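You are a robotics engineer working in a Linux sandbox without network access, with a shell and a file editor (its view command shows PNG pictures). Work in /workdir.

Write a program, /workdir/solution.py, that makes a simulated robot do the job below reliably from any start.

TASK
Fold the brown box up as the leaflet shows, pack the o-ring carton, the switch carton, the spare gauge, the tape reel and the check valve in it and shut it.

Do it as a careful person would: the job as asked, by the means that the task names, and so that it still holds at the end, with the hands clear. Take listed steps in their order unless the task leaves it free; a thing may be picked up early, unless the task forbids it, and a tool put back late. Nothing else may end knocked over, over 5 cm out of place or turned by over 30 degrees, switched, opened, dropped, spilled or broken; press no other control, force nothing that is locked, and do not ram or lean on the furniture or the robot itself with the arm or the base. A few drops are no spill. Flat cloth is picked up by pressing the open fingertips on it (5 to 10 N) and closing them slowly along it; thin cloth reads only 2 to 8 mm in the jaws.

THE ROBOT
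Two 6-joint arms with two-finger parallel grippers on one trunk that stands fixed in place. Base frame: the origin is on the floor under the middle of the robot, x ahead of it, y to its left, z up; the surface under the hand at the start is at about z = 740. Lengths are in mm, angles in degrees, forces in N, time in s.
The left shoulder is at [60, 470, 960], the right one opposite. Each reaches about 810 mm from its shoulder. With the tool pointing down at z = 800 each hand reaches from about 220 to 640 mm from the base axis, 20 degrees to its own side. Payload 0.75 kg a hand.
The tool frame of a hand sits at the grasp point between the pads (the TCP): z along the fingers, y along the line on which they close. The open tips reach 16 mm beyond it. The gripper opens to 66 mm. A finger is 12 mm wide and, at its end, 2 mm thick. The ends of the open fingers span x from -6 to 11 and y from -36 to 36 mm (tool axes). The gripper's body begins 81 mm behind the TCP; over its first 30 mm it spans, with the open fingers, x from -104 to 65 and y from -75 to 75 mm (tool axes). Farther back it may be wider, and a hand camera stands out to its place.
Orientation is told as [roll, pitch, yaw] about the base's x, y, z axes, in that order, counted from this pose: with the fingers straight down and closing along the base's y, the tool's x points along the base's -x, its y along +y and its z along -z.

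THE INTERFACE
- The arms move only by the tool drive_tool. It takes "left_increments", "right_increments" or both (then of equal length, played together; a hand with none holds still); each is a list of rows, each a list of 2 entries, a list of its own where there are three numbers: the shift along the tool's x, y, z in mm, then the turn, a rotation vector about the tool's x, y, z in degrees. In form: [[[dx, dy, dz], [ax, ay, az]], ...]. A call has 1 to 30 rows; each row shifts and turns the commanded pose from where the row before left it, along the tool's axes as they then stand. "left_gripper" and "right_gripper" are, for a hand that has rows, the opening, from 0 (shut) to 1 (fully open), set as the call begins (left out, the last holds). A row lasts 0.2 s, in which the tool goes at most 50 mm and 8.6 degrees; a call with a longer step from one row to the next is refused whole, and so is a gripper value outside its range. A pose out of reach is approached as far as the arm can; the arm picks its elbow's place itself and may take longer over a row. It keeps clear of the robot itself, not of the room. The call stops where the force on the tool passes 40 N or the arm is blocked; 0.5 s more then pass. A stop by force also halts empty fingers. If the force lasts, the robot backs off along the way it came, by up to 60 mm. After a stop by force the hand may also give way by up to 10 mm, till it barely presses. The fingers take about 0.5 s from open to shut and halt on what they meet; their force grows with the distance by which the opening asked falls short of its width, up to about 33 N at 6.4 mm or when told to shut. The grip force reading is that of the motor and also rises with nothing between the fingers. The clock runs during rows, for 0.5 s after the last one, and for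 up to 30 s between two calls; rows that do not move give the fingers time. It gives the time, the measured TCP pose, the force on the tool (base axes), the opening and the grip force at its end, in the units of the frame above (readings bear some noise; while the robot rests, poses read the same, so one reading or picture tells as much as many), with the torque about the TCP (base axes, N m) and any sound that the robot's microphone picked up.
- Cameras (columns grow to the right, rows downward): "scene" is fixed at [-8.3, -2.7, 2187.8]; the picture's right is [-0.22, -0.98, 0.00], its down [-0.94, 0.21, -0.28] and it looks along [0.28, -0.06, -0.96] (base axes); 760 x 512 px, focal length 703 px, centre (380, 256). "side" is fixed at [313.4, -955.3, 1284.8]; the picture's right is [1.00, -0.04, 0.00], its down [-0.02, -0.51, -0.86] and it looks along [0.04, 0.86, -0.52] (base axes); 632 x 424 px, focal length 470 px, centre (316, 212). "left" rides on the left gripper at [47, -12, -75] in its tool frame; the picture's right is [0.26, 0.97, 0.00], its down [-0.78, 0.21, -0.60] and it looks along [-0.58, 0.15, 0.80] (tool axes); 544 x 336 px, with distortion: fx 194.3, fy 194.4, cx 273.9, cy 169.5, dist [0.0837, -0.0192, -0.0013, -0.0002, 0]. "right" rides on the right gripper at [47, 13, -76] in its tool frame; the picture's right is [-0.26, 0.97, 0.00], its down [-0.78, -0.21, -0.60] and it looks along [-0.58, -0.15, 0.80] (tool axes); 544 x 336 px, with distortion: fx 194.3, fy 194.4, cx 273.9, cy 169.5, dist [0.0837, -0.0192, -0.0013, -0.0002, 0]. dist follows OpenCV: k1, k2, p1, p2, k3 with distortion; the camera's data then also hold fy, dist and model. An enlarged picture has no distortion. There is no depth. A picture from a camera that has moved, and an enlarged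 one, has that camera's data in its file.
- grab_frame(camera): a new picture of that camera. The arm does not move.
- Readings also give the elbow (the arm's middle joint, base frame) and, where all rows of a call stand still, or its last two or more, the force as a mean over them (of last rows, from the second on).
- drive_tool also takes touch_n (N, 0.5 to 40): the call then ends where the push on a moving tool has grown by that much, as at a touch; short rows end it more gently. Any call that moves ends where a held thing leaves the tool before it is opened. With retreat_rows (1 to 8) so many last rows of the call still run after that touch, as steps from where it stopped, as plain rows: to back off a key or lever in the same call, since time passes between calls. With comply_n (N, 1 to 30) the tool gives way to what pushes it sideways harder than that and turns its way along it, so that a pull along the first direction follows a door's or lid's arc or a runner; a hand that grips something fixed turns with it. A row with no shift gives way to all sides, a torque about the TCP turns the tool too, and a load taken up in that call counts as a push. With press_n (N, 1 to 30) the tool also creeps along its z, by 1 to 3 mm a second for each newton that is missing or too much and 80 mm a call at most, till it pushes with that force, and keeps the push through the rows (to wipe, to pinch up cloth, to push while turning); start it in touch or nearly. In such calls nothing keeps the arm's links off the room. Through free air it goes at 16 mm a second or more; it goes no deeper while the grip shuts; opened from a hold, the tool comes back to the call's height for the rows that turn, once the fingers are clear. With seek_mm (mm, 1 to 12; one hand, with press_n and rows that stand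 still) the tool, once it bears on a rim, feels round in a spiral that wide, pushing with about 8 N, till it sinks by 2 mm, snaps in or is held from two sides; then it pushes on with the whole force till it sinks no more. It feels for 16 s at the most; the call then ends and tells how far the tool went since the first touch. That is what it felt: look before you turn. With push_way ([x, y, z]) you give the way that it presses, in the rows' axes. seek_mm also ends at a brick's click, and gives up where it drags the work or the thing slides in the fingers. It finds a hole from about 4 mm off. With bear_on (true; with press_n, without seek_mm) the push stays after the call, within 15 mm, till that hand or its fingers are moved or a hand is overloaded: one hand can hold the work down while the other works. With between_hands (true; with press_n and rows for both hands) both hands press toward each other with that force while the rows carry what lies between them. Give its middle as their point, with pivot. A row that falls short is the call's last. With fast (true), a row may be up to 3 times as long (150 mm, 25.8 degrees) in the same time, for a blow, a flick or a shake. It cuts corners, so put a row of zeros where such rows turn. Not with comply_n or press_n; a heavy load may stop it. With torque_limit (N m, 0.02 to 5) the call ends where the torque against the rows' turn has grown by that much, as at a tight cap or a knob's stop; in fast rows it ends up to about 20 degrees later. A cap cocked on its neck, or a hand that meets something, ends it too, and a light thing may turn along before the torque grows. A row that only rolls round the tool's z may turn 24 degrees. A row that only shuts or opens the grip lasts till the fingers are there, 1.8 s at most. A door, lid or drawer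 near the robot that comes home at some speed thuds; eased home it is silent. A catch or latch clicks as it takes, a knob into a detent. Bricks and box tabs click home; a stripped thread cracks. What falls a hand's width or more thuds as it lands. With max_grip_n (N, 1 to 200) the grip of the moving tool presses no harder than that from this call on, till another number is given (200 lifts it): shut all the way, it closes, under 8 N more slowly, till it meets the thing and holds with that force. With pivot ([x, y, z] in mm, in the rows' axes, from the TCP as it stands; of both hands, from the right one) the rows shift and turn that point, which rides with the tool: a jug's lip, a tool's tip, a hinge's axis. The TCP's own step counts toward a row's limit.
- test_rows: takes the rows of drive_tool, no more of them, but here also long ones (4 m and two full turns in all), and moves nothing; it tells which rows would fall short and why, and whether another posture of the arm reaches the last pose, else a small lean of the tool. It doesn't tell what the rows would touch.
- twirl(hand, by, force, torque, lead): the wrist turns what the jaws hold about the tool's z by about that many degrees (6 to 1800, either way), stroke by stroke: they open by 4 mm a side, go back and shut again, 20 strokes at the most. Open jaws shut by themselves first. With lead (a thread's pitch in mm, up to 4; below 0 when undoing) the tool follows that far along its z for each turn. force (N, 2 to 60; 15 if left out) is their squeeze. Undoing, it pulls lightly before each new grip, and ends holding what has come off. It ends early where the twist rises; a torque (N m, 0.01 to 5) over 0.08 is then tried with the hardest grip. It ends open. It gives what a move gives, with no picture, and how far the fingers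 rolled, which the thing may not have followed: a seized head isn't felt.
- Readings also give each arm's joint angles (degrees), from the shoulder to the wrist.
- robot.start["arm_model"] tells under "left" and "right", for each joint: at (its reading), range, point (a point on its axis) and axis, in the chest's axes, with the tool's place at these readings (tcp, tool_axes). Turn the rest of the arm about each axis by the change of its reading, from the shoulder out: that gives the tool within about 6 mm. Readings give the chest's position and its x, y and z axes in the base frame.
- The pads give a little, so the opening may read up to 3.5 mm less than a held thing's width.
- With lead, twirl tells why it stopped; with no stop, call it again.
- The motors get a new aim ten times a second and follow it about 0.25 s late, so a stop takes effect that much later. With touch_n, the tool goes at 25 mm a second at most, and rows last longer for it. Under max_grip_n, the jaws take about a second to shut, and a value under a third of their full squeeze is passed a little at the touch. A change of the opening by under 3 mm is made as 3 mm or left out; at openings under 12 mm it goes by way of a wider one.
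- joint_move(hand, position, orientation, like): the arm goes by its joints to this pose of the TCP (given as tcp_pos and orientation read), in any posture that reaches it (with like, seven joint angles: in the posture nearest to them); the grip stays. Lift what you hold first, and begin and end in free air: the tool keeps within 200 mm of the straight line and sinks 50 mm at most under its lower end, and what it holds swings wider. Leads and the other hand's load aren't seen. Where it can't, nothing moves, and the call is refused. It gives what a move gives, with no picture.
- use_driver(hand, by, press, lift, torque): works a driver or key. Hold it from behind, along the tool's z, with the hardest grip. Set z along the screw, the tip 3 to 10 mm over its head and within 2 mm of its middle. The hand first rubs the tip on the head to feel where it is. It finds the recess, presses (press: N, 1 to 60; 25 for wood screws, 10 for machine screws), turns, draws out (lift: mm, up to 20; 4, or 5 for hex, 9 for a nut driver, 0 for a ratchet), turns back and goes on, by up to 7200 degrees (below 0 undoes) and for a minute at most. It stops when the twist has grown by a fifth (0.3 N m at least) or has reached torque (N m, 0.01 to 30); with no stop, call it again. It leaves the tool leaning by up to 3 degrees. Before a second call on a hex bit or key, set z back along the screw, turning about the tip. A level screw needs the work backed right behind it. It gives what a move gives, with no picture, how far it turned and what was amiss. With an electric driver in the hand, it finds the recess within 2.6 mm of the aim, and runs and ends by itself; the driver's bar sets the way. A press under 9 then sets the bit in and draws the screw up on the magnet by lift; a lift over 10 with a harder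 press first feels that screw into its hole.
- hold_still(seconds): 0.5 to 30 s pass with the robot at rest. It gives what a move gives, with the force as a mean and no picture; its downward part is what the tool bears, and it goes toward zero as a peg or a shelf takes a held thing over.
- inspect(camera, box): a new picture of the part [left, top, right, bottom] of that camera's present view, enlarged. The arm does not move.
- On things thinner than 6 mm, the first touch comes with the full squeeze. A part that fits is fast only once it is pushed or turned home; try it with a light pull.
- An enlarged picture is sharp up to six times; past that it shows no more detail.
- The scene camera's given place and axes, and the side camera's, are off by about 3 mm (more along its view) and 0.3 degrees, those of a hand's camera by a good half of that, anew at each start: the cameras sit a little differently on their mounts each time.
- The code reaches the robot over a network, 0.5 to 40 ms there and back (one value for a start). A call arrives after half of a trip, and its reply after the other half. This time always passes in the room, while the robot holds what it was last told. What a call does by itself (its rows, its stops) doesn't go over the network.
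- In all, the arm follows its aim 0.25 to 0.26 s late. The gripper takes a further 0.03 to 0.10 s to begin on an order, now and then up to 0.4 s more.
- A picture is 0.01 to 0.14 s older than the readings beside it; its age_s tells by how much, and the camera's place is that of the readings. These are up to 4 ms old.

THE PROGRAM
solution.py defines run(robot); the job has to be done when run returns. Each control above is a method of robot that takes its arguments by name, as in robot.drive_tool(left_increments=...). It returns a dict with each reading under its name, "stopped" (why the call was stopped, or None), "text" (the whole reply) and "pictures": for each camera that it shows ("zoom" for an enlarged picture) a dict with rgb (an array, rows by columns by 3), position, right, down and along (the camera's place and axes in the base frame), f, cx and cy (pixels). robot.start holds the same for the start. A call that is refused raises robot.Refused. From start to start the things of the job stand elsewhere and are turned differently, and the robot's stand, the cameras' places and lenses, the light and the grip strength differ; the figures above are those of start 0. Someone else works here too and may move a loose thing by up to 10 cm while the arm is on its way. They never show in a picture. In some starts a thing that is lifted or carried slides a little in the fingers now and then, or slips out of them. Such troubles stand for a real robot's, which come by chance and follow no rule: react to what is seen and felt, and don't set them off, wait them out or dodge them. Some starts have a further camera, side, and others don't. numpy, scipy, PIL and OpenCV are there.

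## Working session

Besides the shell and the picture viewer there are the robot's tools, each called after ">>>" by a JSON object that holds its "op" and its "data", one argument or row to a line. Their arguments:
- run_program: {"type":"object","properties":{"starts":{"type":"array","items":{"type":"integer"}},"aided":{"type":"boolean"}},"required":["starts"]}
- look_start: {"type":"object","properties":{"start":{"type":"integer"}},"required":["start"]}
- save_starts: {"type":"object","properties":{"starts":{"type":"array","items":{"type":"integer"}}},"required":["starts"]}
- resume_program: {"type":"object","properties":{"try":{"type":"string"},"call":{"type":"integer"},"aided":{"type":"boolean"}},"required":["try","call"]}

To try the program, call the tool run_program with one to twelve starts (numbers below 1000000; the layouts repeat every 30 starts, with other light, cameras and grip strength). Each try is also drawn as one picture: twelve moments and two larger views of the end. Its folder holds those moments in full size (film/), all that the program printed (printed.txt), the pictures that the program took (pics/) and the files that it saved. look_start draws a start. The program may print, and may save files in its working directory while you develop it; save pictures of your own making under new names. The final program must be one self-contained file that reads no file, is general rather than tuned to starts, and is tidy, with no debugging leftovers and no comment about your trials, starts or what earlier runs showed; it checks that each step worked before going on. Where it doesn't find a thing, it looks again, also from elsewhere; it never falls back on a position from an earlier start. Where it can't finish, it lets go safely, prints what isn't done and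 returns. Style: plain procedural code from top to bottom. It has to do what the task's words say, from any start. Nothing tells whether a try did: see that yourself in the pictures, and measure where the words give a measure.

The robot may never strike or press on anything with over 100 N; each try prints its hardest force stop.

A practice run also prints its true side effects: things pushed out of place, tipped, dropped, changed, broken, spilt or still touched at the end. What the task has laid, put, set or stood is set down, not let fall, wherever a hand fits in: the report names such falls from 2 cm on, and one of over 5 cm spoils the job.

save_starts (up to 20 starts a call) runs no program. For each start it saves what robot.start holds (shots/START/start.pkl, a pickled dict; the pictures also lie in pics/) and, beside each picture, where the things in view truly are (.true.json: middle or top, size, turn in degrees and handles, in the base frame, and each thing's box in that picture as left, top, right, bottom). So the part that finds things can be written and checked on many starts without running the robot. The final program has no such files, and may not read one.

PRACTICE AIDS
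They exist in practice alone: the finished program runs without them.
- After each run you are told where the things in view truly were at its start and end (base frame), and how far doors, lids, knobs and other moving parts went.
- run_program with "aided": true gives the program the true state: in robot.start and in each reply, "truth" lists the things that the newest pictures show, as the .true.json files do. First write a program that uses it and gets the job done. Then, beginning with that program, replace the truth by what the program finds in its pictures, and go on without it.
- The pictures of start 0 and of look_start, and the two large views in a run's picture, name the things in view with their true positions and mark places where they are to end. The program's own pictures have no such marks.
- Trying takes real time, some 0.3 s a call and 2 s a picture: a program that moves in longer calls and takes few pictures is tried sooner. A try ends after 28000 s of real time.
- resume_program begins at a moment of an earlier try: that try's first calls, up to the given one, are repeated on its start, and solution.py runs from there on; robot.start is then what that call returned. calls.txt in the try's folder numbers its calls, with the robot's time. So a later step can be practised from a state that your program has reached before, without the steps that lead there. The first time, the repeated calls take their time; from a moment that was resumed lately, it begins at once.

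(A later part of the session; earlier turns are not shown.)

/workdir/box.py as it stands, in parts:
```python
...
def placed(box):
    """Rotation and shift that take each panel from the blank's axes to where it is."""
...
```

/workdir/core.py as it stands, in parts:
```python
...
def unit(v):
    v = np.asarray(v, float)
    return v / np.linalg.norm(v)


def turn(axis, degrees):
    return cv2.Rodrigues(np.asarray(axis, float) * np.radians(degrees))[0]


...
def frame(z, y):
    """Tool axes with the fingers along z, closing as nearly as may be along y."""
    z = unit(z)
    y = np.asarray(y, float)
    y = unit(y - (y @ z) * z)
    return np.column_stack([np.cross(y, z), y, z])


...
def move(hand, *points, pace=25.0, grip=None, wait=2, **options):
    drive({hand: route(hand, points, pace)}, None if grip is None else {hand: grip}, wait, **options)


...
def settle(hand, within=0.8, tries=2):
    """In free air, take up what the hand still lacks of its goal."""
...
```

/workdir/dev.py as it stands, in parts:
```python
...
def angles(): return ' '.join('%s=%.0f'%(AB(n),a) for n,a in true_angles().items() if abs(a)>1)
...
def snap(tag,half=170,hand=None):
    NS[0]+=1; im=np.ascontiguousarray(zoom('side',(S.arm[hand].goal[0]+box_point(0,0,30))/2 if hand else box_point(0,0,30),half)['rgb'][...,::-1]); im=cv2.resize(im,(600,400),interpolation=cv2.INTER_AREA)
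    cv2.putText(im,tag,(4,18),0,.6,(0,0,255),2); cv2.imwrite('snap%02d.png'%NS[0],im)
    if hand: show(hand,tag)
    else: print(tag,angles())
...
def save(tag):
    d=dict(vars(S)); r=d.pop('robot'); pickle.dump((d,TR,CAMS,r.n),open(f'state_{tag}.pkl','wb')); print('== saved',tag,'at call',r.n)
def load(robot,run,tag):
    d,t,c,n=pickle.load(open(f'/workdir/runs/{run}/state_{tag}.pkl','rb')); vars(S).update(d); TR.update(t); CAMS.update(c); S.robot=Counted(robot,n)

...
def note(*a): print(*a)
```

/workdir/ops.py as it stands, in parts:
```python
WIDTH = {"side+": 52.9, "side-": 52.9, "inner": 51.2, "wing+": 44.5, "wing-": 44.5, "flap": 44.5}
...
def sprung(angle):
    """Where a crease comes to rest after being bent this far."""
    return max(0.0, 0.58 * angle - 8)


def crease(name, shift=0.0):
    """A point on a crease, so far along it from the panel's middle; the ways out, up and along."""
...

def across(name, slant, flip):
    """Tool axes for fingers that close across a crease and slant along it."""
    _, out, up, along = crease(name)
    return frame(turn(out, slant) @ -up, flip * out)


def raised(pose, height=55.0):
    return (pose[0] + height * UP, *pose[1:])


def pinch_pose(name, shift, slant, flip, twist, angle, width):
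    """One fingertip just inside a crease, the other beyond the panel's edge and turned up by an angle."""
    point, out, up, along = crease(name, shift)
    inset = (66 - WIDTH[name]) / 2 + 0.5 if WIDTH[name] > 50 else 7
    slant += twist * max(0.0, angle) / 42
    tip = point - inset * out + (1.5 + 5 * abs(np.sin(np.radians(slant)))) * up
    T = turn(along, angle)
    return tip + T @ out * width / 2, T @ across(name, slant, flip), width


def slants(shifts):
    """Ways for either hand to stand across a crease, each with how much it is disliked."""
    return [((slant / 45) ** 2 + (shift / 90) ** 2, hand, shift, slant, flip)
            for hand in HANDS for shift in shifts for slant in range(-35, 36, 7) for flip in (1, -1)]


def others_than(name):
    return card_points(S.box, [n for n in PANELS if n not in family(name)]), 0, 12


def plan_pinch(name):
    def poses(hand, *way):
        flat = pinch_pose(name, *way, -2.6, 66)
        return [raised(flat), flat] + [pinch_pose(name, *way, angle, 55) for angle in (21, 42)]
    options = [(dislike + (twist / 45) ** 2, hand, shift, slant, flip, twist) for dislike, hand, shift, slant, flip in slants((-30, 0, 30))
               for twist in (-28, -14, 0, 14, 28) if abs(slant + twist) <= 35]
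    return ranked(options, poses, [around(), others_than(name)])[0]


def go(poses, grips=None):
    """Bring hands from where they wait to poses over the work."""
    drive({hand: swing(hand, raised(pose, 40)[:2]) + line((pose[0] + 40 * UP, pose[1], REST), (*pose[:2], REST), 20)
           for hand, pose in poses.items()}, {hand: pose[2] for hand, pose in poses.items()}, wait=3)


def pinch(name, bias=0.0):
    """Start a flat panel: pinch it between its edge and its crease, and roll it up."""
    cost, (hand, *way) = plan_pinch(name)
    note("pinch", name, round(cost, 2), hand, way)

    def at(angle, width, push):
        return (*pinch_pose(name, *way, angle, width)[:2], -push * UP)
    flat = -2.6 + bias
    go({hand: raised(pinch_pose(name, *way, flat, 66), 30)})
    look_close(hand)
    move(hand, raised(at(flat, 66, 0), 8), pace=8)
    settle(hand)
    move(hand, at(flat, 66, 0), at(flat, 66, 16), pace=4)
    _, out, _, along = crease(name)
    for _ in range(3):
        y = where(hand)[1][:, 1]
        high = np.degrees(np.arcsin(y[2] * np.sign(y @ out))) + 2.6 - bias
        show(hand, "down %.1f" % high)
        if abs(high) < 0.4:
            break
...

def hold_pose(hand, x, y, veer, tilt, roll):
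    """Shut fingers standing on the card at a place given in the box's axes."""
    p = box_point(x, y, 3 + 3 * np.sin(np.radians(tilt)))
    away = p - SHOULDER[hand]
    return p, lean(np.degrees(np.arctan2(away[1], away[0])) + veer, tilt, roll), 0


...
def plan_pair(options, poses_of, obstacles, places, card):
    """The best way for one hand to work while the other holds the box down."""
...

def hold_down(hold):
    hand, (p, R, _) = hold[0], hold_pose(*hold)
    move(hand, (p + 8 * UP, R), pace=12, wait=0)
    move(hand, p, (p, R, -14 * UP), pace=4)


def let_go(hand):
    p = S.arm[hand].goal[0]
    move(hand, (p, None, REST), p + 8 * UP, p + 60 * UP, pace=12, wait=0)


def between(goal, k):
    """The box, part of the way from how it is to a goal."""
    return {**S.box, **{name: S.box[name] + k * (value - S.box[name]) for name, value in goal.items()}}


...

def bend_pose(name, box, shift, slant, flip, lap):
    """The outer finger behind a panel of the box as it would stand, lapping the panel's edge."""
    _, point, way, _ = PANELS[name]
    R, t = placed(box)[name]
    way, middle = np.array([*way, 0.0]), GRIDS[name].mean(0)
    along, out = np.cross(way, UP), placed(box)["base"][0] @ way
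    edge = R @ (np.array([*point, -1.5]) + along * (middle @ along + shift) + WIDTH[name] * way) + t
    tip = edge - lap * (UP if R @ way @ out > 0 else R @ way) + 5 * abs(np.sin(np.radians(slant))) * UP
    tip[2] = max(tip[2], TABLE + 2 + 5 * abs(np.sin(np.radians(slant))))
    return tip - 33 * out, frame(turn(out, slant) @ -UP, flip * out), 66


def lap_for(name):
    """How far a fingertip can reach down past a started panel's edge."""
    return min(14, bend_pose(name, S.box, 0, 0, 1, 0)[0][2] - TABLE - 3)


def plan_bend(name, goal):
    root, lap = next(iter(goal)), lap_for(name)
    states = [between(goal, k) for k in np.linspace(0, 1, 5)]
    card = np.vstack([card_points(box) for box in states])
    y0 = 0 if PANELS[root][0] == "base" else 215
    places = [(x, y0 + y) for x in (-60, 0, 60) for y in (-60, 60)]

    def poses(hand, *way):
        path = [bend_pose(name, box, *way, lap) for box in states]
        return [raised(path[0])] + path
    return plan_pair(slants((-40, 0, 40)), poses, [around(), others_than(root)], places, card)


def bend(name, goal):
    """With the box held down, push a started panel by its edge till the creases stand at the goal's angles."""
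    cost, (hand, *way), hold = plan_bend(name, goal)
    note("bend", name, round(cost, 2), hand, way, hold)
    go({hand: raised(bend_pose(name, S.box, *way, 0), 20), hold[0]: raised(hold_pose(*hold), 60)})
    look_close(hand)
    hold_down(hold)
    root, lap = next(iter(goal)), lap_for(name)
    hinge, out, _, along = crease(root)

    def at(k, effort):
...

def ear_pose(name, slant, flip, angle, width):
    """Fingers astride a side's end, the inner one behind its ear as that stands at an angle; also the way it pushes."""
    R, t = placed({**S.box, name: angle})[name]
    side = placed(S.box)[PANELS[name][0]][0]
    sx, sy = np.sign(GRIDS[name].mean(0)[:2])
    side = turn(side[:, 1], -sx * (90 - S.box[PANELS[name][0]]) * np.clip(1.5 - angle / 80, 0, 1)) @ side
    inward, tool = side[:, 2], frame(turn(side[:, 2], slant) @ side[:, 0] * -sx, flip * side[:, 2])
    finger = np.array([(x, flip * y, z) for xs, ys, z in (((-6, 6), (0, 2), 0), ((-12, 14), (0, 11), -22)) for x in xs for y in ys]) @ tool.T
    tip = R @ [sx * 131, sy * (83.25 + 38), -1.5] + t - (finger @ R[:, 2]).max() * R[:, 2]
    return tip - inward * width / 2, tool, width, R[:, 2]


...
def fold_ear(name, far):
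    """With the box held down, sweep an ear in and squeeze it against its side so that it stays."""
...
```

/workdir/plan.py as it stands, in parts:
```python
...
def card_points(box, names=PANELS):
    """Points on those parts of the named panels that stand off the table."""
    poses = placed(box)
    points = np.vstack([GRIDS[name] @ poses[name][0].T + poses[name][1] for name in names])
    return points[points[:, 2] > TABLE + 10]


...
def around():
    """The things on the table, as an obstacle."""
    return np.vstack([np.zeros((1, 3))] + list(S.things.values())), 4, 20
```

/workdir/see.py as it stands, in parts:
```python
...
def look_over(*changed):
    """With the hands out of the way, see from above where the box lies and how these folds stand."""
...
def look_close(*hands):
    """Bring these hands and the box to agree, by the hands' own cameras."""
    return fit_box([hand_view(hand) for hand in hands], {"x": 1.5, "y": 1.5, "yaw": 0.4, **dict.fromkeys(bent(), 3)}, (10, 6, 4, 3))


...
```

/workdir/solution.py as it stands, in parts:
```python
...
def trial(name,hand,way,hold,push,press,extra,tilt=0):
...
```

>>> {"op": "resume_program", "data": {
  "try": "029_start11",
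  "call": 43,
  "aided": true
}}

```text
start 11: the program crashed; ended at 144 s after 22 calls; force stops 0; side effects: none; picture: runs/032_start11/film.png
truly, at the start (base frame, mm): brown box middle [451.0, 29.0, 741.0], turned 180.0 degrees; o-ring carton middle [356.0, 317.0, 750.0], turned 5.0 degrees; brown box inside top [451.0, 27.0, 743.0], turned 180.0 degrees; switch carton middle [476.0, -413.0, 750.0], turned 175.0 degrees; spare gauge middle [365.0, -374.0, 751.0], turned -156.0 degrees; tape reel middle [500.0, 465.0, 748.0], turned 98.0 degrees; check valve middle [576.0, -376.0, 750.0], turned -162.0 degrees; brown box right front ear middle [324.0, 142.0, 741.0], turned to -0.0 degrees (shut 90.0, open 0.0); brown box right side middle [323.0, 29.0, 741.0], turned to 0.0 degrees (shut 90.0, open 0.0); brown box front wall middle [452.0, 142.0, 741.0], turned to -0.0 degrees (shut 90.0, open 0.0); brown box right back ear middle [323.0, -83.0, 741.0], turned to 0.0 degrees (shut 90.0, open 0.0); brown box right lid wing middle [333.0, -195.0, 741.0], turned to 0.0 degrees (shut 90.0, open 0.0); brown box wall top middle [452.0, 172.0, 741.0], turned to -0.0 degrees (shut 90.0, open 0.0); brown box inner wall middle [452.0, 201.0, 741.0], turned to -0.0 degrees (shut 90.0, open 0.0); brown box back wall middle [451.0, -85.0, 741.0], turned to -0.0 degrees (shut 90.0, open 0.0); brown box lid middle [450.0, -193.0, 741.0], turned to 0.0 degrees (shut 90.0, open 0.0)
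truly, at the end (base frame, mm): brown box middle [421.0, 62.0, 741.0], turned -179.0 degrees; o-ring carton middle [356.0, 317.0, 750.0], turned 5.0 degrees; brown box inside top [421.0, 61.0, 743.0], turned -179.0 degrees; switch carton middle [476.0, -413.0, 750.0], turned 175.0 degrees; spare gauge middle [365.0, -374.0, 751.0], turned -156.0 degrees; tape reel middle [500.0, 465.0, 748.0], turned 98.0 degrees; check valve middle [576.0, -376.0, 750.0], turned -162.0 degrees; brown box back wall middle [423.0, -51.0, 741.0], turned to -0.0 degrees (shut 90.0, open 0.0); brown box left side middle [549.0, 65.0, 742.0], turned to 0.0 degrees (shut 90.0, open 0.0); brown box right side middle [293.0, 60.0, 742.0], turned to 0.1 degrees (shut 90.0, open 0.0); brown box left front ear middle [547.0, 177.0, 742.0], turned to 0.0 degrees (shut 90.0, open 0.0); brown box right back ear middle [295.0, -52.0, 742.0], turned to 0.1 degrees (shut 90.0, open 0.0); brown box front wall middle [419.0, 176.0, 742.0], turned to 0.0 degrees (shut 90.0, open 0.0); brown box left back ear middle [551.0, -48.0, 742.0], turned to 0.1 degrees (shut 90.0, open 0.0); brown box lid middle [425.0, -159.0, 741.0], turned to -0.0 degrees (shut 90.0, open 0.0); brown box right front ear middle [291.0, 173.0, 742.0], turned to 0.0 degrees (shut 90.0, open 0.0)
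truly, parts that move: brown box right front ear turns from 90 (shut) to 0 (open) degrees: -0 at the start, -0 to -0 on the way, 0 at the end; brown box right side turns from 90 (shut) to 0 (open) degrees: 0 at the start, 0 to 0.1 on the way, 0.1 at the end; brown box front wall turns from 90 (shut) to 0 (open) degrees: -0 at the start, -0 to -0 on the way, 0 at the end; brown box right back ear turns from 90 (shut) to 0 (open) degrees: 0 at the start, 0 to 0.1 on the way, 0.1 at the end; brown box right lid wing turns from 90 (shut) to 0 (open) degrees: 0 at the start, 0 to 0 on the way, 0 at the end; brown box wall top turns from 90 (shut) to 0 (open) degrees: -0 at the start, -0 to -0 on the way, 0 at the end; brown box inner wall turns from 90 (shut) to 0 (open) degrees: -0 at the start, -0 to -0 on the way, -0 at the end; brown box back wall turns from 90 (shut) to 0 (open) degrees: -0 at the start, -0 to 0.1 on the way, -0 at the end
look01 l 184 [-0.   0.   0.   0.1  0.1 -0.1] err [-2.8  3.1  0.5] 
down l d [2.1 1.4 3.6] rot [-0.2 -0.3  0.2] F [1.4 0.2 9.7] w 65.6 0.1 | 
push l d [-8.6 -7.2  5. ] rot [-0.7  1.5 -0.4] F [5.3 2.4 4.9] w 65.9 1.0 | 
lift l d [-27.  -22.6  -0.4] rot [-0.7  2.7 -1.8] F [ 5.3 -3.2 -1.4] w 65.6 0.1 | 
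lift l d [-29.9 -23.7  -1.8] rot [-0.5  3.  -2.2] F [ 5.5 -3.5 -1.9] w 65.6 0.1 | 
TRIAL (-20, -21, 1) 5 20 4 0  [420.  62. 741.] -179.0
look02 s 466 [] err [-3.2  3.5  0.5] 
look03 s 464 [] err [-3.2  3.5  0.5] 
  !! left hand out of reach, approached as far as the arm can: row 3 (row 3: joint 2 at its end (1 is at the shoulder); short by 10.0 mm and 0.0 degrees)
Traceback (most recent call last):
  File "solution.py", line 21, in run
    trial('side-','left',(-20,-21,1),('right',20,40,0,25,-90),7,25,2,15)
    ~~~~~^^^^^^^^^^^^^^^^^^^^^^^^^^^^^^^^^^^^^^^^^^^^^^^^^^^^^^^^^^^^^^^
  File "solution.py", line 8, in trial
    go({hand: (at(0,0,0,-6)[0]+25*UP,at(0,0)[1],66), hold[0]: raised(hold_pose(*hold), 40)})
    ~~^^^^^^^^^^^^^^^^^^^^^^^^^^^^^^^^^^^^^^^^^^^^^^^^^^^^^^^^^^^^^^^^^^^^^^^^^^^^^^^^^^^^^^
  File "<string>", line 63, in go
  File "<string>", line 192, in drive
<run_path>.Trouble: a pose is out of reach
```

```bash
cd /workdir; python3 - <<'EOF'
s=open('solution.py').read()
s=s[:s.index("    trial('side-'")]+'''    trial('side-','left',(-40,-28,1),('right',20,40,0,25,-90),5,20,4,5)
    trial('side-','left',(-40,-28,1),('right',20,40,0,25,-90),3.5,20,2,5)
    trial('side+','left',(-20,0,1),('right',-40,40,0,25,-90),5,20,4,5)
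    trial('side+','left',(-20,21,1),('right',-40,40,0,25,-90),5,20,4,5)
'''
open('solution.py','w').write(s)
EOF
```

```text
(no output)
```

>>> {"op": "resume_program", "data": {
  "try": "029_start11",
  "call": 43,
  "aided": true
}}

```text
start 11: the program crashed; ended at 188 s after 46 calls; force stops 1, the hardest at 48 N; side effects: spares box is still touched; picture: runs/033_start11/film.png
truly, at the start (base frame, mm): brown box middle [451.0, 29.0, 741.0], turned 180.0 degrees; o-ring carton middle [356.0, 317.0, 750.0], turned 5.0 degrees; brown box inside top [451.0, 27.0, 743.0], turned 180.0 degrees; switch carton middle [476.0, -413.0, 750.0], turned 175.0 degrees; spare gauge middle [365.0, -374.0, 751.0], turned -156.0 degrees; tape reel middle [500.0, 465.0, 748.0], turned 98.0 degrees; check valve middle [576.0, -376.0, 750.0], turned -162.0 degrees; brown box right front ear middle [324.0, 142.0, 741.0], turned to -0.0 degrees (shut 90.0, open 0.0); brown box right side middle [323.0, 29.0, 741.0], turned to 0.0 degrees (shut 90.0, open 0.0); brown box front wall middle [452.0, 142.0, 741.0], turned to -0.0 degrees (shut 90.0, open 0.0); brown box right back ear middle [323.0, -83.0, 741.0], turned to 0.0 degrees (shut 90.0, open 0.0); brown box right lid wing middle [333.0, -195.0, 741.0], turned to 0.0 degrees (shut 90.0, open 0.0); brown box wall top middle [452.0, 172.0, 741.0], turned to -0.0 degrees (shut 90.0, open 0.0); brown box inner wall middle [452.0, 201.0, 741.0], turned to -0.0 degrees (shut 90.0, open 0.0); brown box back wall middle [451.0, -85.0, 741.0], turned to -0.0 degrees (shut 90.0, open 0.0); brown box lid middle [450.0, -193.0, 741.0], turned to 0.0 degrees (shut 90.0, open 0.0)
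truly, at the end (base frame, mm): brown box middle [423.0, 70.0, 741.0], turned -177.0 degrees; o-ring carton middle [356.0, 317.0, 750.0], turned 5.0 degrees; brown box inside top [423.0, 69.0, 743.0], turned -177.0 degrees; switch carton middle [476.0, -413.0, 750.0], turned 175.0 degrees; spare gauge middle [365.0, -374.0, 751.0], turned -156.0 degrees; tape reel middle [500.0, 465.0, 748.0], turned 98.0 degrees; check valve middle [576.0, -376.0, 750.0], turned -162.0 degrees; brown box back wall middle [428.0, -43.0, 741.0], turned to -0.0 degrees (shut 90.0, open 0.0); brown box right side middle [295.0, 64.0, 742.0], turned to 0.2 degrees (shut 90.0, open 0.0); brown box left back ear middle [556.0, -36.0, 742.0], turned to 0.2 degrees (shut 90.0, open 0.0); brown box left side middle [551.0, 77.0, 742.0], turned to 0.2 degrees (shut 90.0, open 0.0); brown box right back ear middle [301.0, -49.0, 742.0], turned to 0.1 degrees (shut 90.0, open 0.0); brown box right front ear middle [289.0, 176.0, 742.0], turned to 0.0 degrees (shut 90.0, open 0.0); brown box lid middle [434.0, -151.0, 741.0], turned to -0.0 degrees (shut 90.0, open 0.0); brown box front wall middle [417.0, 183.0, 742.0], turned to 0.5 degrees (shut 90.0, open 0.0); brown box left lid wing middle [552.0, -148.0, 742.0], turned to 0.2 degrees (shut 90.0, open 0.0)
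truly, parts that move: brown box right front ear turns from 90 (shut) to 0 (open) degrees: -0 at the start, -0 to -0 on the way, 0 at the end; brown box right side turns from 90 (shut) to 0 (open) degrees: 0 at the start, 0 to 0.2 on the way, 0.2 at the end; brown box front wall turns from 90 (shut) to 0 (open) degrees: -0 at the start, -0 to 0.5 on the way, 0.5 at the end; brown box right back ear turns from 90 (shut) to 0 (open) degrees: 0 at the start, 0 to 0.1 on the way, 0.1 at the end; brown box right lid wing turns from 90 (shut) to 0 (open) degrees: 0 at the start, 0 to 0 on the way, 0 at the end; brown box wall top turns from 90 (shut) to 0 (open) degrees: -0 at the start, -0 to -0 on the way, -0 at the end; brown box inner wall turns from 90 (shut) to 0 (open) degrees: -0 at the start, -0 to -0 on the way, -0 at the end; brown box back wall turns from 90 (shut) to 0 (open) degrees: -0 at the start, -0 to 0.2 on the way, -0 at the end
look01 l 153 [-0.   0.   0.   0.1  0.1 -0. ] err [-3.   3.1  0.5] 
down l d [0.5 0.7 0.8] rot [ 0.2 -0.5 -0.6] F [-1.7  1.3  8.7] w 65.6 0.1 | 
push l d [-1.1  0.   1.3] rot [-0.1  0.2 -0.3] F [9.1 0.9 1.8] w 65.9 1.2 | 
lift l d [-0.8  0.5  0.4] rot [-0.3  0.7  0.1] F [12.9 -0.1 -3.4] w 65.9 1.3 | S-=5
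lift l d [-0.4  1.6  0. ] rot [-0.4  0.7  0.6] F [14.4 -1.2 -3.4] w 65.9 0.9 | S-=12
TRIAL (-40, -28, 1) 5 20 4 5 S-=12 [417.  62. 741.] -178.0
look02 s 465 [] err [-3.4  3.5  0.3] 
look03 s 464 [] err [-3.4  3.5  0.3] 
look04 l 151 [-0. -0. -0. -0.  0. -0.] err [-3.7  3.3  0.3] 
down l d [0.4 0.9 0.8] rot [ 0.2 -0.7 -0.7] F [-1.6  0.8  6.3] w 65.9 0.2 | 
push l d [-2.1  1.1  1.5] rot [-0.  -0.1 -0.5] F [11.5 -2.  -1.7] w 65.9 1.1 | 
lift l d [-1.3  0.8 -1.1] rot [-0.3  0.1 -0. ] F [10.7 -0.9 -3.4] w 65.9 0.9 | S-=4
lift l d [-1.2  1.2 -1.5] rot [-0.4  0.3 -0. ] F [12.3 -1.6 -4.6] w 65.9 0.6 | S-=10
TRIAL (-40, -28, 1) 3.5 20 2 5 S-=10 [414.  61. 741.] -178.0
look05 s 470 [] err [-2.6  2.8  0.8] 
look06 s 464 [] err [-2.6  2.8  0.8] 
look07 l 0 [0. 0. 0. 0. 0. 0.] err [-2.6  2.8  0.8] 
  !! stopped in row 4 (left hand): the force on the tool passed its limit at 48 N (the readings are from after the stop) (hand on the other arm); the commanded pose is now the measured one
Traceback (most recent call last):
  File "solution.py", line 22, in run
    trial('side+','left',(-20,0,1),('right',-40,40,0,25,-90),5,20,4,5)
    ~~~~~^^^^^^^^^^^^^^^^^^^^^^^^^^^^^^^^^^^^^^^^^^^^^^^^^^^^^^^^^^^^^
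  File "solution.py", line 11, in trial
    move(hand,(at(0,0,0,-5)[0]+4*UP,at(0,0)[1]),pace=8); settle(hand)
    ~~~~^^^^^^^^^^^^^^^^^^^^^^^^^^^^^^^^^^^^^^^^^^^^^^^
  File "<string>", line 200, in move
  File "<string>", line 192, in drive
<run_path>.Trouble: stopped in row 4 (left hand): the force on the tool passed its limit at 48 N (the readings are from after the stop) (hand on the other arm); the commanded pose is now the measured one
```

```bash
cd /workdir; cp ops.py ops_pinch_old.py
python3 - <<'EOF'
s=open('ops.py').read()
a=s.index("def across("); b=s.index("def raised(")
s=s[:a]+s[b:]
a=s.index("def pinch_pose"); b=s.index("def slants")
s=s[:a]+s[b:]
a=s.index("def plan_pinch"); b=s.index("def go(")
s=s[:a]+s[b:]
a=s.index("def pinch("); b=s.index("def hold_pose")
s=s[:a]+s[b:]
s=s.replace("def hold_down(hold):","def hold_down(hold, force):").replace("(p, R, -14 * UP)","(p, R, -force * UP)")
s=s.replace('''    look_close(hand)
    hold_down(hold)
    path = [ear''','''    look_close(hand)
    hold_down(hold, 12)
    path = [ear''')
a=s.index("def bend_pose"); b=s.index("def ear_pose")
s=s[:a]+'''def bend_pose(name, box, shift, slant, flip, lap):
    """The outer finger behind a panel of the box as it would stand, lapping the panel's edge."""
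    _, point, way, _ = PANELS[name]
    R, t = placed(box)[name]
    way, middle = np.array([*way, 0.0]), GRIDS[name].mean(0)
    along, out = np.cross(way, UP), placed(box)["base"][0] @ way
    edge = R @ (np.array([*point, -1.5]) + along * (middle @ along + shift) + WIDTH[name] * way) + t
    tip = edge - lap * (UP if R @ way @ out > 0 else R @ way)
    tip[2] = max(tip[2], TABLE) + 5 * abs(np.sin(np.radians(slant)))
    T = turn(np.cross(out, UP), -5)
    return tip - 33 * T @ out, T @ frame(turn(out, slant) @ -UP, flip * out), 66


def plan_bend(name, goal):
    root = next(iter(goal))
    states = [between(goal, k) for k in np.linspace(0, 1, 5)]
    card = np.vstack([card_points(box) for box in states])
    y0 = 0 if PANELS[root][0] == "base" else 215
    places = [(x, y0 + y) for x in (-60, 0, 60) for y in (-60, 60)]

    def poses(hand, *way):
        path = [bend_pose(name, box, *way, 10) for box in states]
        return [raised(path[0])] + path
    return plan_pair(slants((-40, 0, 40)), poses, [around(), others_than(root)], places, card)


def bend(name, goal):
    """With the box held down, push a panel by its edge till the creases stand at the goal's angles."""
    cost, (hand, *way), hold = plan_bend(name, goal)
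    note("bend", name, round(cost, 2), hand, way, hold)
    root = next(iter(goal))
    go({hand: raised(bend_pose(name, S.box, *way, 0), 25), hold[0]: raised(hold_pose(*hold), 60)})
    look_close(hand)
    hold_down(hold, 20)
    hinge, out, _, along = crease(root)

    def at(k, lap, effort=1.0, grip=2.2):
        box = between(goal, k)
        p, R, _ = bend_pose(name, box, *way, lap)
        arm = p + 33 * out - hinge
        arm -= (arm @ along) * along
        push = (1.0 * box[root] + 15) * np.cross(along, arm) / (arm @ arm) - grip * max(0.0, unit(arm) @ out) * out
        return p, R, effort * push
    if S.box[root] < 10:
        p, R, _ = at(0, 3)
        move(hand, (p + 6 * out + 5 * UP, R), pace=8)
        settle(hand)
        move(hand, p + 5 * out, (p + 4 * out, R, -2 * UP), pace=3, wait=1)
        move(hand, (p, R, -2 * out - 1.5 * UP), (p, R, -5 * out - UP), pace=2, wait=1)
        part = (45 - S.box[root]) / (goal[root] - S.box[root])
        for a0 in (0, 1/3, 2/3):
            move(hand, *[(p - 3 * min(1, 3 * k) * out, R, push) for k in np.linspace(a0, a0 + 1/3, 9)[1:] for p, R, push in [at(k * part, 0, 1, 5 - 2 * k)]], pace=3)
            snap("lift", 150, hand)
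        S.box.update({crease: sprung(between(goal, part)[crease]) for crease in goal})
        move(hand, at(0.1, 0, 0), pace=8, wait=0)
    lap = min(14, bend_pose(name, S.box, 0, 0, 1, 0)[0][2] - TABLE - 5)
    p, R, _ = at(0, lap)
    move(hand, (p + 9 * out + (lap + 8) * UP, R), p + 9 * out, pace=8)
    move(hand, at(0, lap, 0), *[at(k, lap) for k in np.linspace(0, 0.5, 16)], pace=4)
    snap("half", 150, hand)
    move(hand, *[at(k, lap) for k in np.linspace(0.5, 1, 16)], pace=4)
    snap("far", 150, hand)
    move(hand, *[at(k, lap, max(0.0, 2.5 * k - 1.5)) for k in np.linspace(1, 0.35, 10)], pace=8, wait=0)
    move(hand, S.arm[hand].goal[0] + 5 * out, S.arm[hand].goal[0] + 5 * out + 50 * UP, pace=12, wait=0)
    let_go(hold[0])
    S.box.update({crease: sprung(angle) for crease, angle in goal.items()})


'''+s[b:]
open('ops.py','w').write(s)
EOF
cat > solution.py <<'EOF'
for f in ('core','box','plan','see','ops','dev'): exec(open(f'/workdir/{f}.py').read())
def run(robot):
    load(robot,'029_start11','dragged')
    for s in '-+':
        bend('side'+s,{'side'+s:145}); look_over('side'+s,'front ear'+s,'back ear'+s)
    save('sides')
    fold_ear('front ear+',150); look_over('front ear+','side+')
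EOF
```

```text
(no output)
```

>>> {"op": "resume_program", "data": {
  "try": "029_start11",
  "call": 43,
  "aided": true
}}

```text
start 11: the program crashed; ended at 226 s after 65 calls; force stops 0; side effects: spares box is still touched; picture: runs/034_start11/film.png
truly, at the start (base frame, mm): brown box middle [451.0, 29.0, 741.0], turned 180.0 degrees; o-ring carton middle [356.0, 317.0, 750.0], turned 5.0 degrees; brown box inside top [451.0, 27.0, 743.0], turned 180.0 degrees; switch carton middle [476.0, -413.0, 750.0], turned 175.0 degrees; spare gauge middle [365.0, -374.0, 751.0], turned -156.0 degrees; tape reel middle [500.0, 465.0, 748.0], turned 98.0 degrees; check valve middle [576.0, -376.0, 750.0], turned -162.0 degrees; brown box right front ear middle [324.0, 142.0, 741.0], turned to -0.0 degrees (shut 90.0, open 0.0); brown box right side middle [323.0, 29.0, 741.0], turned to 0.0 degrees (shut 90.0, open 0.0); brown box front wall middle [452.0, 142.0, 741.0], turned to -0.0 degrees (shut 90.0, open 0.0); brown box right back ear middle [323.0, -83.0, 741.0], turned to 0.0 degrees (shut 90.0, open 0.0); brown box right lid wing middle [333.0, -195.0, 741.0], turned to 0.0 degrees (shut 90.0, open 0.0); brown box wall top middle [452.0, 172.0, 741.0], turned to -0.0 degrees (shut 90.0, open 0.0); brown box inner wall middle [452.0, 201.0, 741.0], turned to -0.0 degrees (shut 90.0, open 0.0); brown box back wall middle [451.0, -85.0, 741.0], turned to -0.0 degrees (shut 90.0, open 0.0); brown box lid middle [450.0, -193.0, 741.0], turned to 0.0 degrees (shut 90.0, open 0.0)
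truly, at the end (base frame, mm): brown box middle [417.0, 67.0, 741.0], turned -175.0 degrees; o-ring carton middle [356.0, 317.0, 750.0], turned 5.0 degrees; brown box inside top [417.0, 66.0, 743.0], turned -175.0 degrees; switch carton middle [476.0, -413.0, 750.0], turned 175.0 degrees; spare gauge middle [365.0, -374.0, 751.0], turned -156.0 degrees; tape reel middle [500.0, 465.0, 748.0], turned 98.0 degrees; check valve middle [576.0, -376.0, 750.0], turned -162.0 degrees; brown box right front ear middle [280.0, 169.0, 742.0], turned to 0.0 degrees (shut 90.0, open 0.0); brown box back wall middle [426.0, -46.0, 741.0], turned to 0.0 degrees (shut 90.0, open 0.0); brown box right side middle [289.0, 57.0, 742.0], turned to 1.3 degrees (shut 90.0, open 0.0); brown box right back ear middle [298.0, -55.0, 742.0], turned to 0.1 degrees (shut 90.0, open 0.0); brown box left side middle [545.0, 78.0, 742.0], turned to 0.1 degrees (shut 90.0, open 0.0); brown box left back ear middle [553.0, -35.0, 742.0], turned to 0.1 degrees (shut 90.0, open 0.0); brown box front wall middle [408.0, 180.0, 742.0], turned to 0.1 degrees (shut 90.0, open 0.0); brown box lid middle [435.0, -153.0, 741.0], turned to -0.0 degrees (shut 90.0, open 0.0); brown box wall top middle [405.0, 210.0, 742.0], turned to -0.0 degrees (shut 90.0, open 0.0)
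truly, parts that move: brown box right front ear turns from 90 (shut) to 0 (open) degrees: -0 at the start, -0 to -0 on the way, 0 at the end; brown box right side turns from 90 (shut) to 0 (open) degrees: 0 at the start, 0 to 5.7 on the way, 1.3 at the end; brown box front wall turns from 90 (shut) to 0 (open) degrees: -0 at the start, -0 to 0.1 on the way, 0.1 at the end; brown box right back ear turns from 90 (shut) to 0 (open) degrees: 0 at the start, 0 to 0.1 on the way, 0.1 at the end; brown box right lid wing turns from 90 (shut) to 0 (open) degrees: 0 at the start, 0 to 0.2 on the way, 0.2 at the end; brown box wall top turns from 90 (shut) to 0 (open) degrees: -0 at the start, -0 to -0 on the way, -0 at the end; brown box inner wall turns from 90 (shut) to 0 (open) degrees: -0 at the start, -0 to -0 on the way, -0 at the end; brown box back wall turns from 90 (shut) to 0 (open) degrees: -0 at the start, -0 to 0.2 on the way, 0 at the end
bend side- 0.73 left [-40, -28, 1] ('right', 60, 60, 0, 15, -90)
look01 l 162 [-0.   0.   0.   0.1  0.1 -0. ] err [-3.1  3.   0.5] 
lift l d [-0.9  4.  -2.2] rot [-0.2  1.2  0.5] F [12.2 -0.5 -4.3] w 65.9 1.2 | S-=10
lift l d [-18.4 -15.6   0.1] rot [-0.5  1.9 -1.9] F [ 4.3 -2.8 -2.5] w 65.6 0.0 | 
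lift l d [-15.6 -11.4   0.3] rot [-0.4  1.8 -1.2] F [ 4.8 -2.5 -2. ] w 65.6 0.0 | 
half l d [-14.8  -9.7  -0.7] rot [-0.4  1.4 -1.2] F [ 4.6 -2.  -1.6] w 65.6 0.0 | 
far l d [-17.   -3.5  -6.8] rot [ 1.   1.1 -2.2] F [ 1.9 -1.1  0.1] w 65.6 0.0 | 
look02 s 348 [] err [-3.1  3.2  0.1] S-=76(0)
look03 ss 653 [] err [-3.1  3.3  0.1] S-=2(0) FE-=-6(-0) BE-=-4(0)
bend side+ 0.98 right [0, -21, 1] ('left', -60, -60, -40, 35, 0)
look04 r 113 [ 0.  -0.1 -0.  -0.   0.  -0. ] err [-2.9  3.4  0.1] FE-=-6(-0) BE-=-4(0)
lift r d [-1.3 -3.4 -7.1] rot [-0.9 -1.1  1.1] F [-8.  -1.3 -4.1] w 65.9 0.5 | S+=6
lift r d [ 28.5 -10.1   3.2] rot [ 0.1 -2.1 -1.5] F [ 0.1 -0.5 -1.8] w 65.9 0.0 | 
lift r d [21.7 -8.6  1.9] rot [ 0.1 -1.8 -1.4] F [-0.   0.1 -1.9] w 65.9 0.0 | 
half r d [20.5 -8.4  0.9] rot [-0.  -1.7 -1.3] F [-3.2 -4.2  0.8] w 65.9 0.0 | S+=1
far r d [ 19.  -14.1  -5. ] rot [-1.1 -1.3 -0.9] F [-3.9 -4.6  0.9] w 65.9 0.0 | S+=1
look05 s 345 [] err [-3.2  3.3  0. ] S+=75(1) FE-=-5(0) BE-=-3(0)
look06 ss 602 [] err [-3.3  3.5 -0. ] S+=28(1) FE+=-4(0) FE-=-5(0) BE+=-2(0) BE-=-2(0)
== saved sides at call 102
ear front ear+ 53.34 left [7, 1] ('right', 0, 45, 0, 15, 90)
look07 l 35 [-0.  -0.1 -0.1 -0.1 -0.   0. ] err [-3.5  3.6 -0. ] S+=28(1) FE+=-2(0) FE-=-5(0) BE+=-2(0) BE-=-2(0)
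  !! left hand out of reach, approached as far as the arm can: row 2 (row 2: the arm would meet the robot's body; short by 5.0 mm and 0.0 degrees)
Traceback (most recent call last):
  File "solution.py", line 7, in run
    fold_ear('front ear+',150); look_over('front ear+','side+')
    ~~~~~~~~^^^^^^^^^^^^^^^^^^
  File "<string>", line 221, in fold_ear
  File "<string>", line 200, in move
  File "<string>", line 192, in drive
<run_path>.Trouble: a pose is out of reach
```

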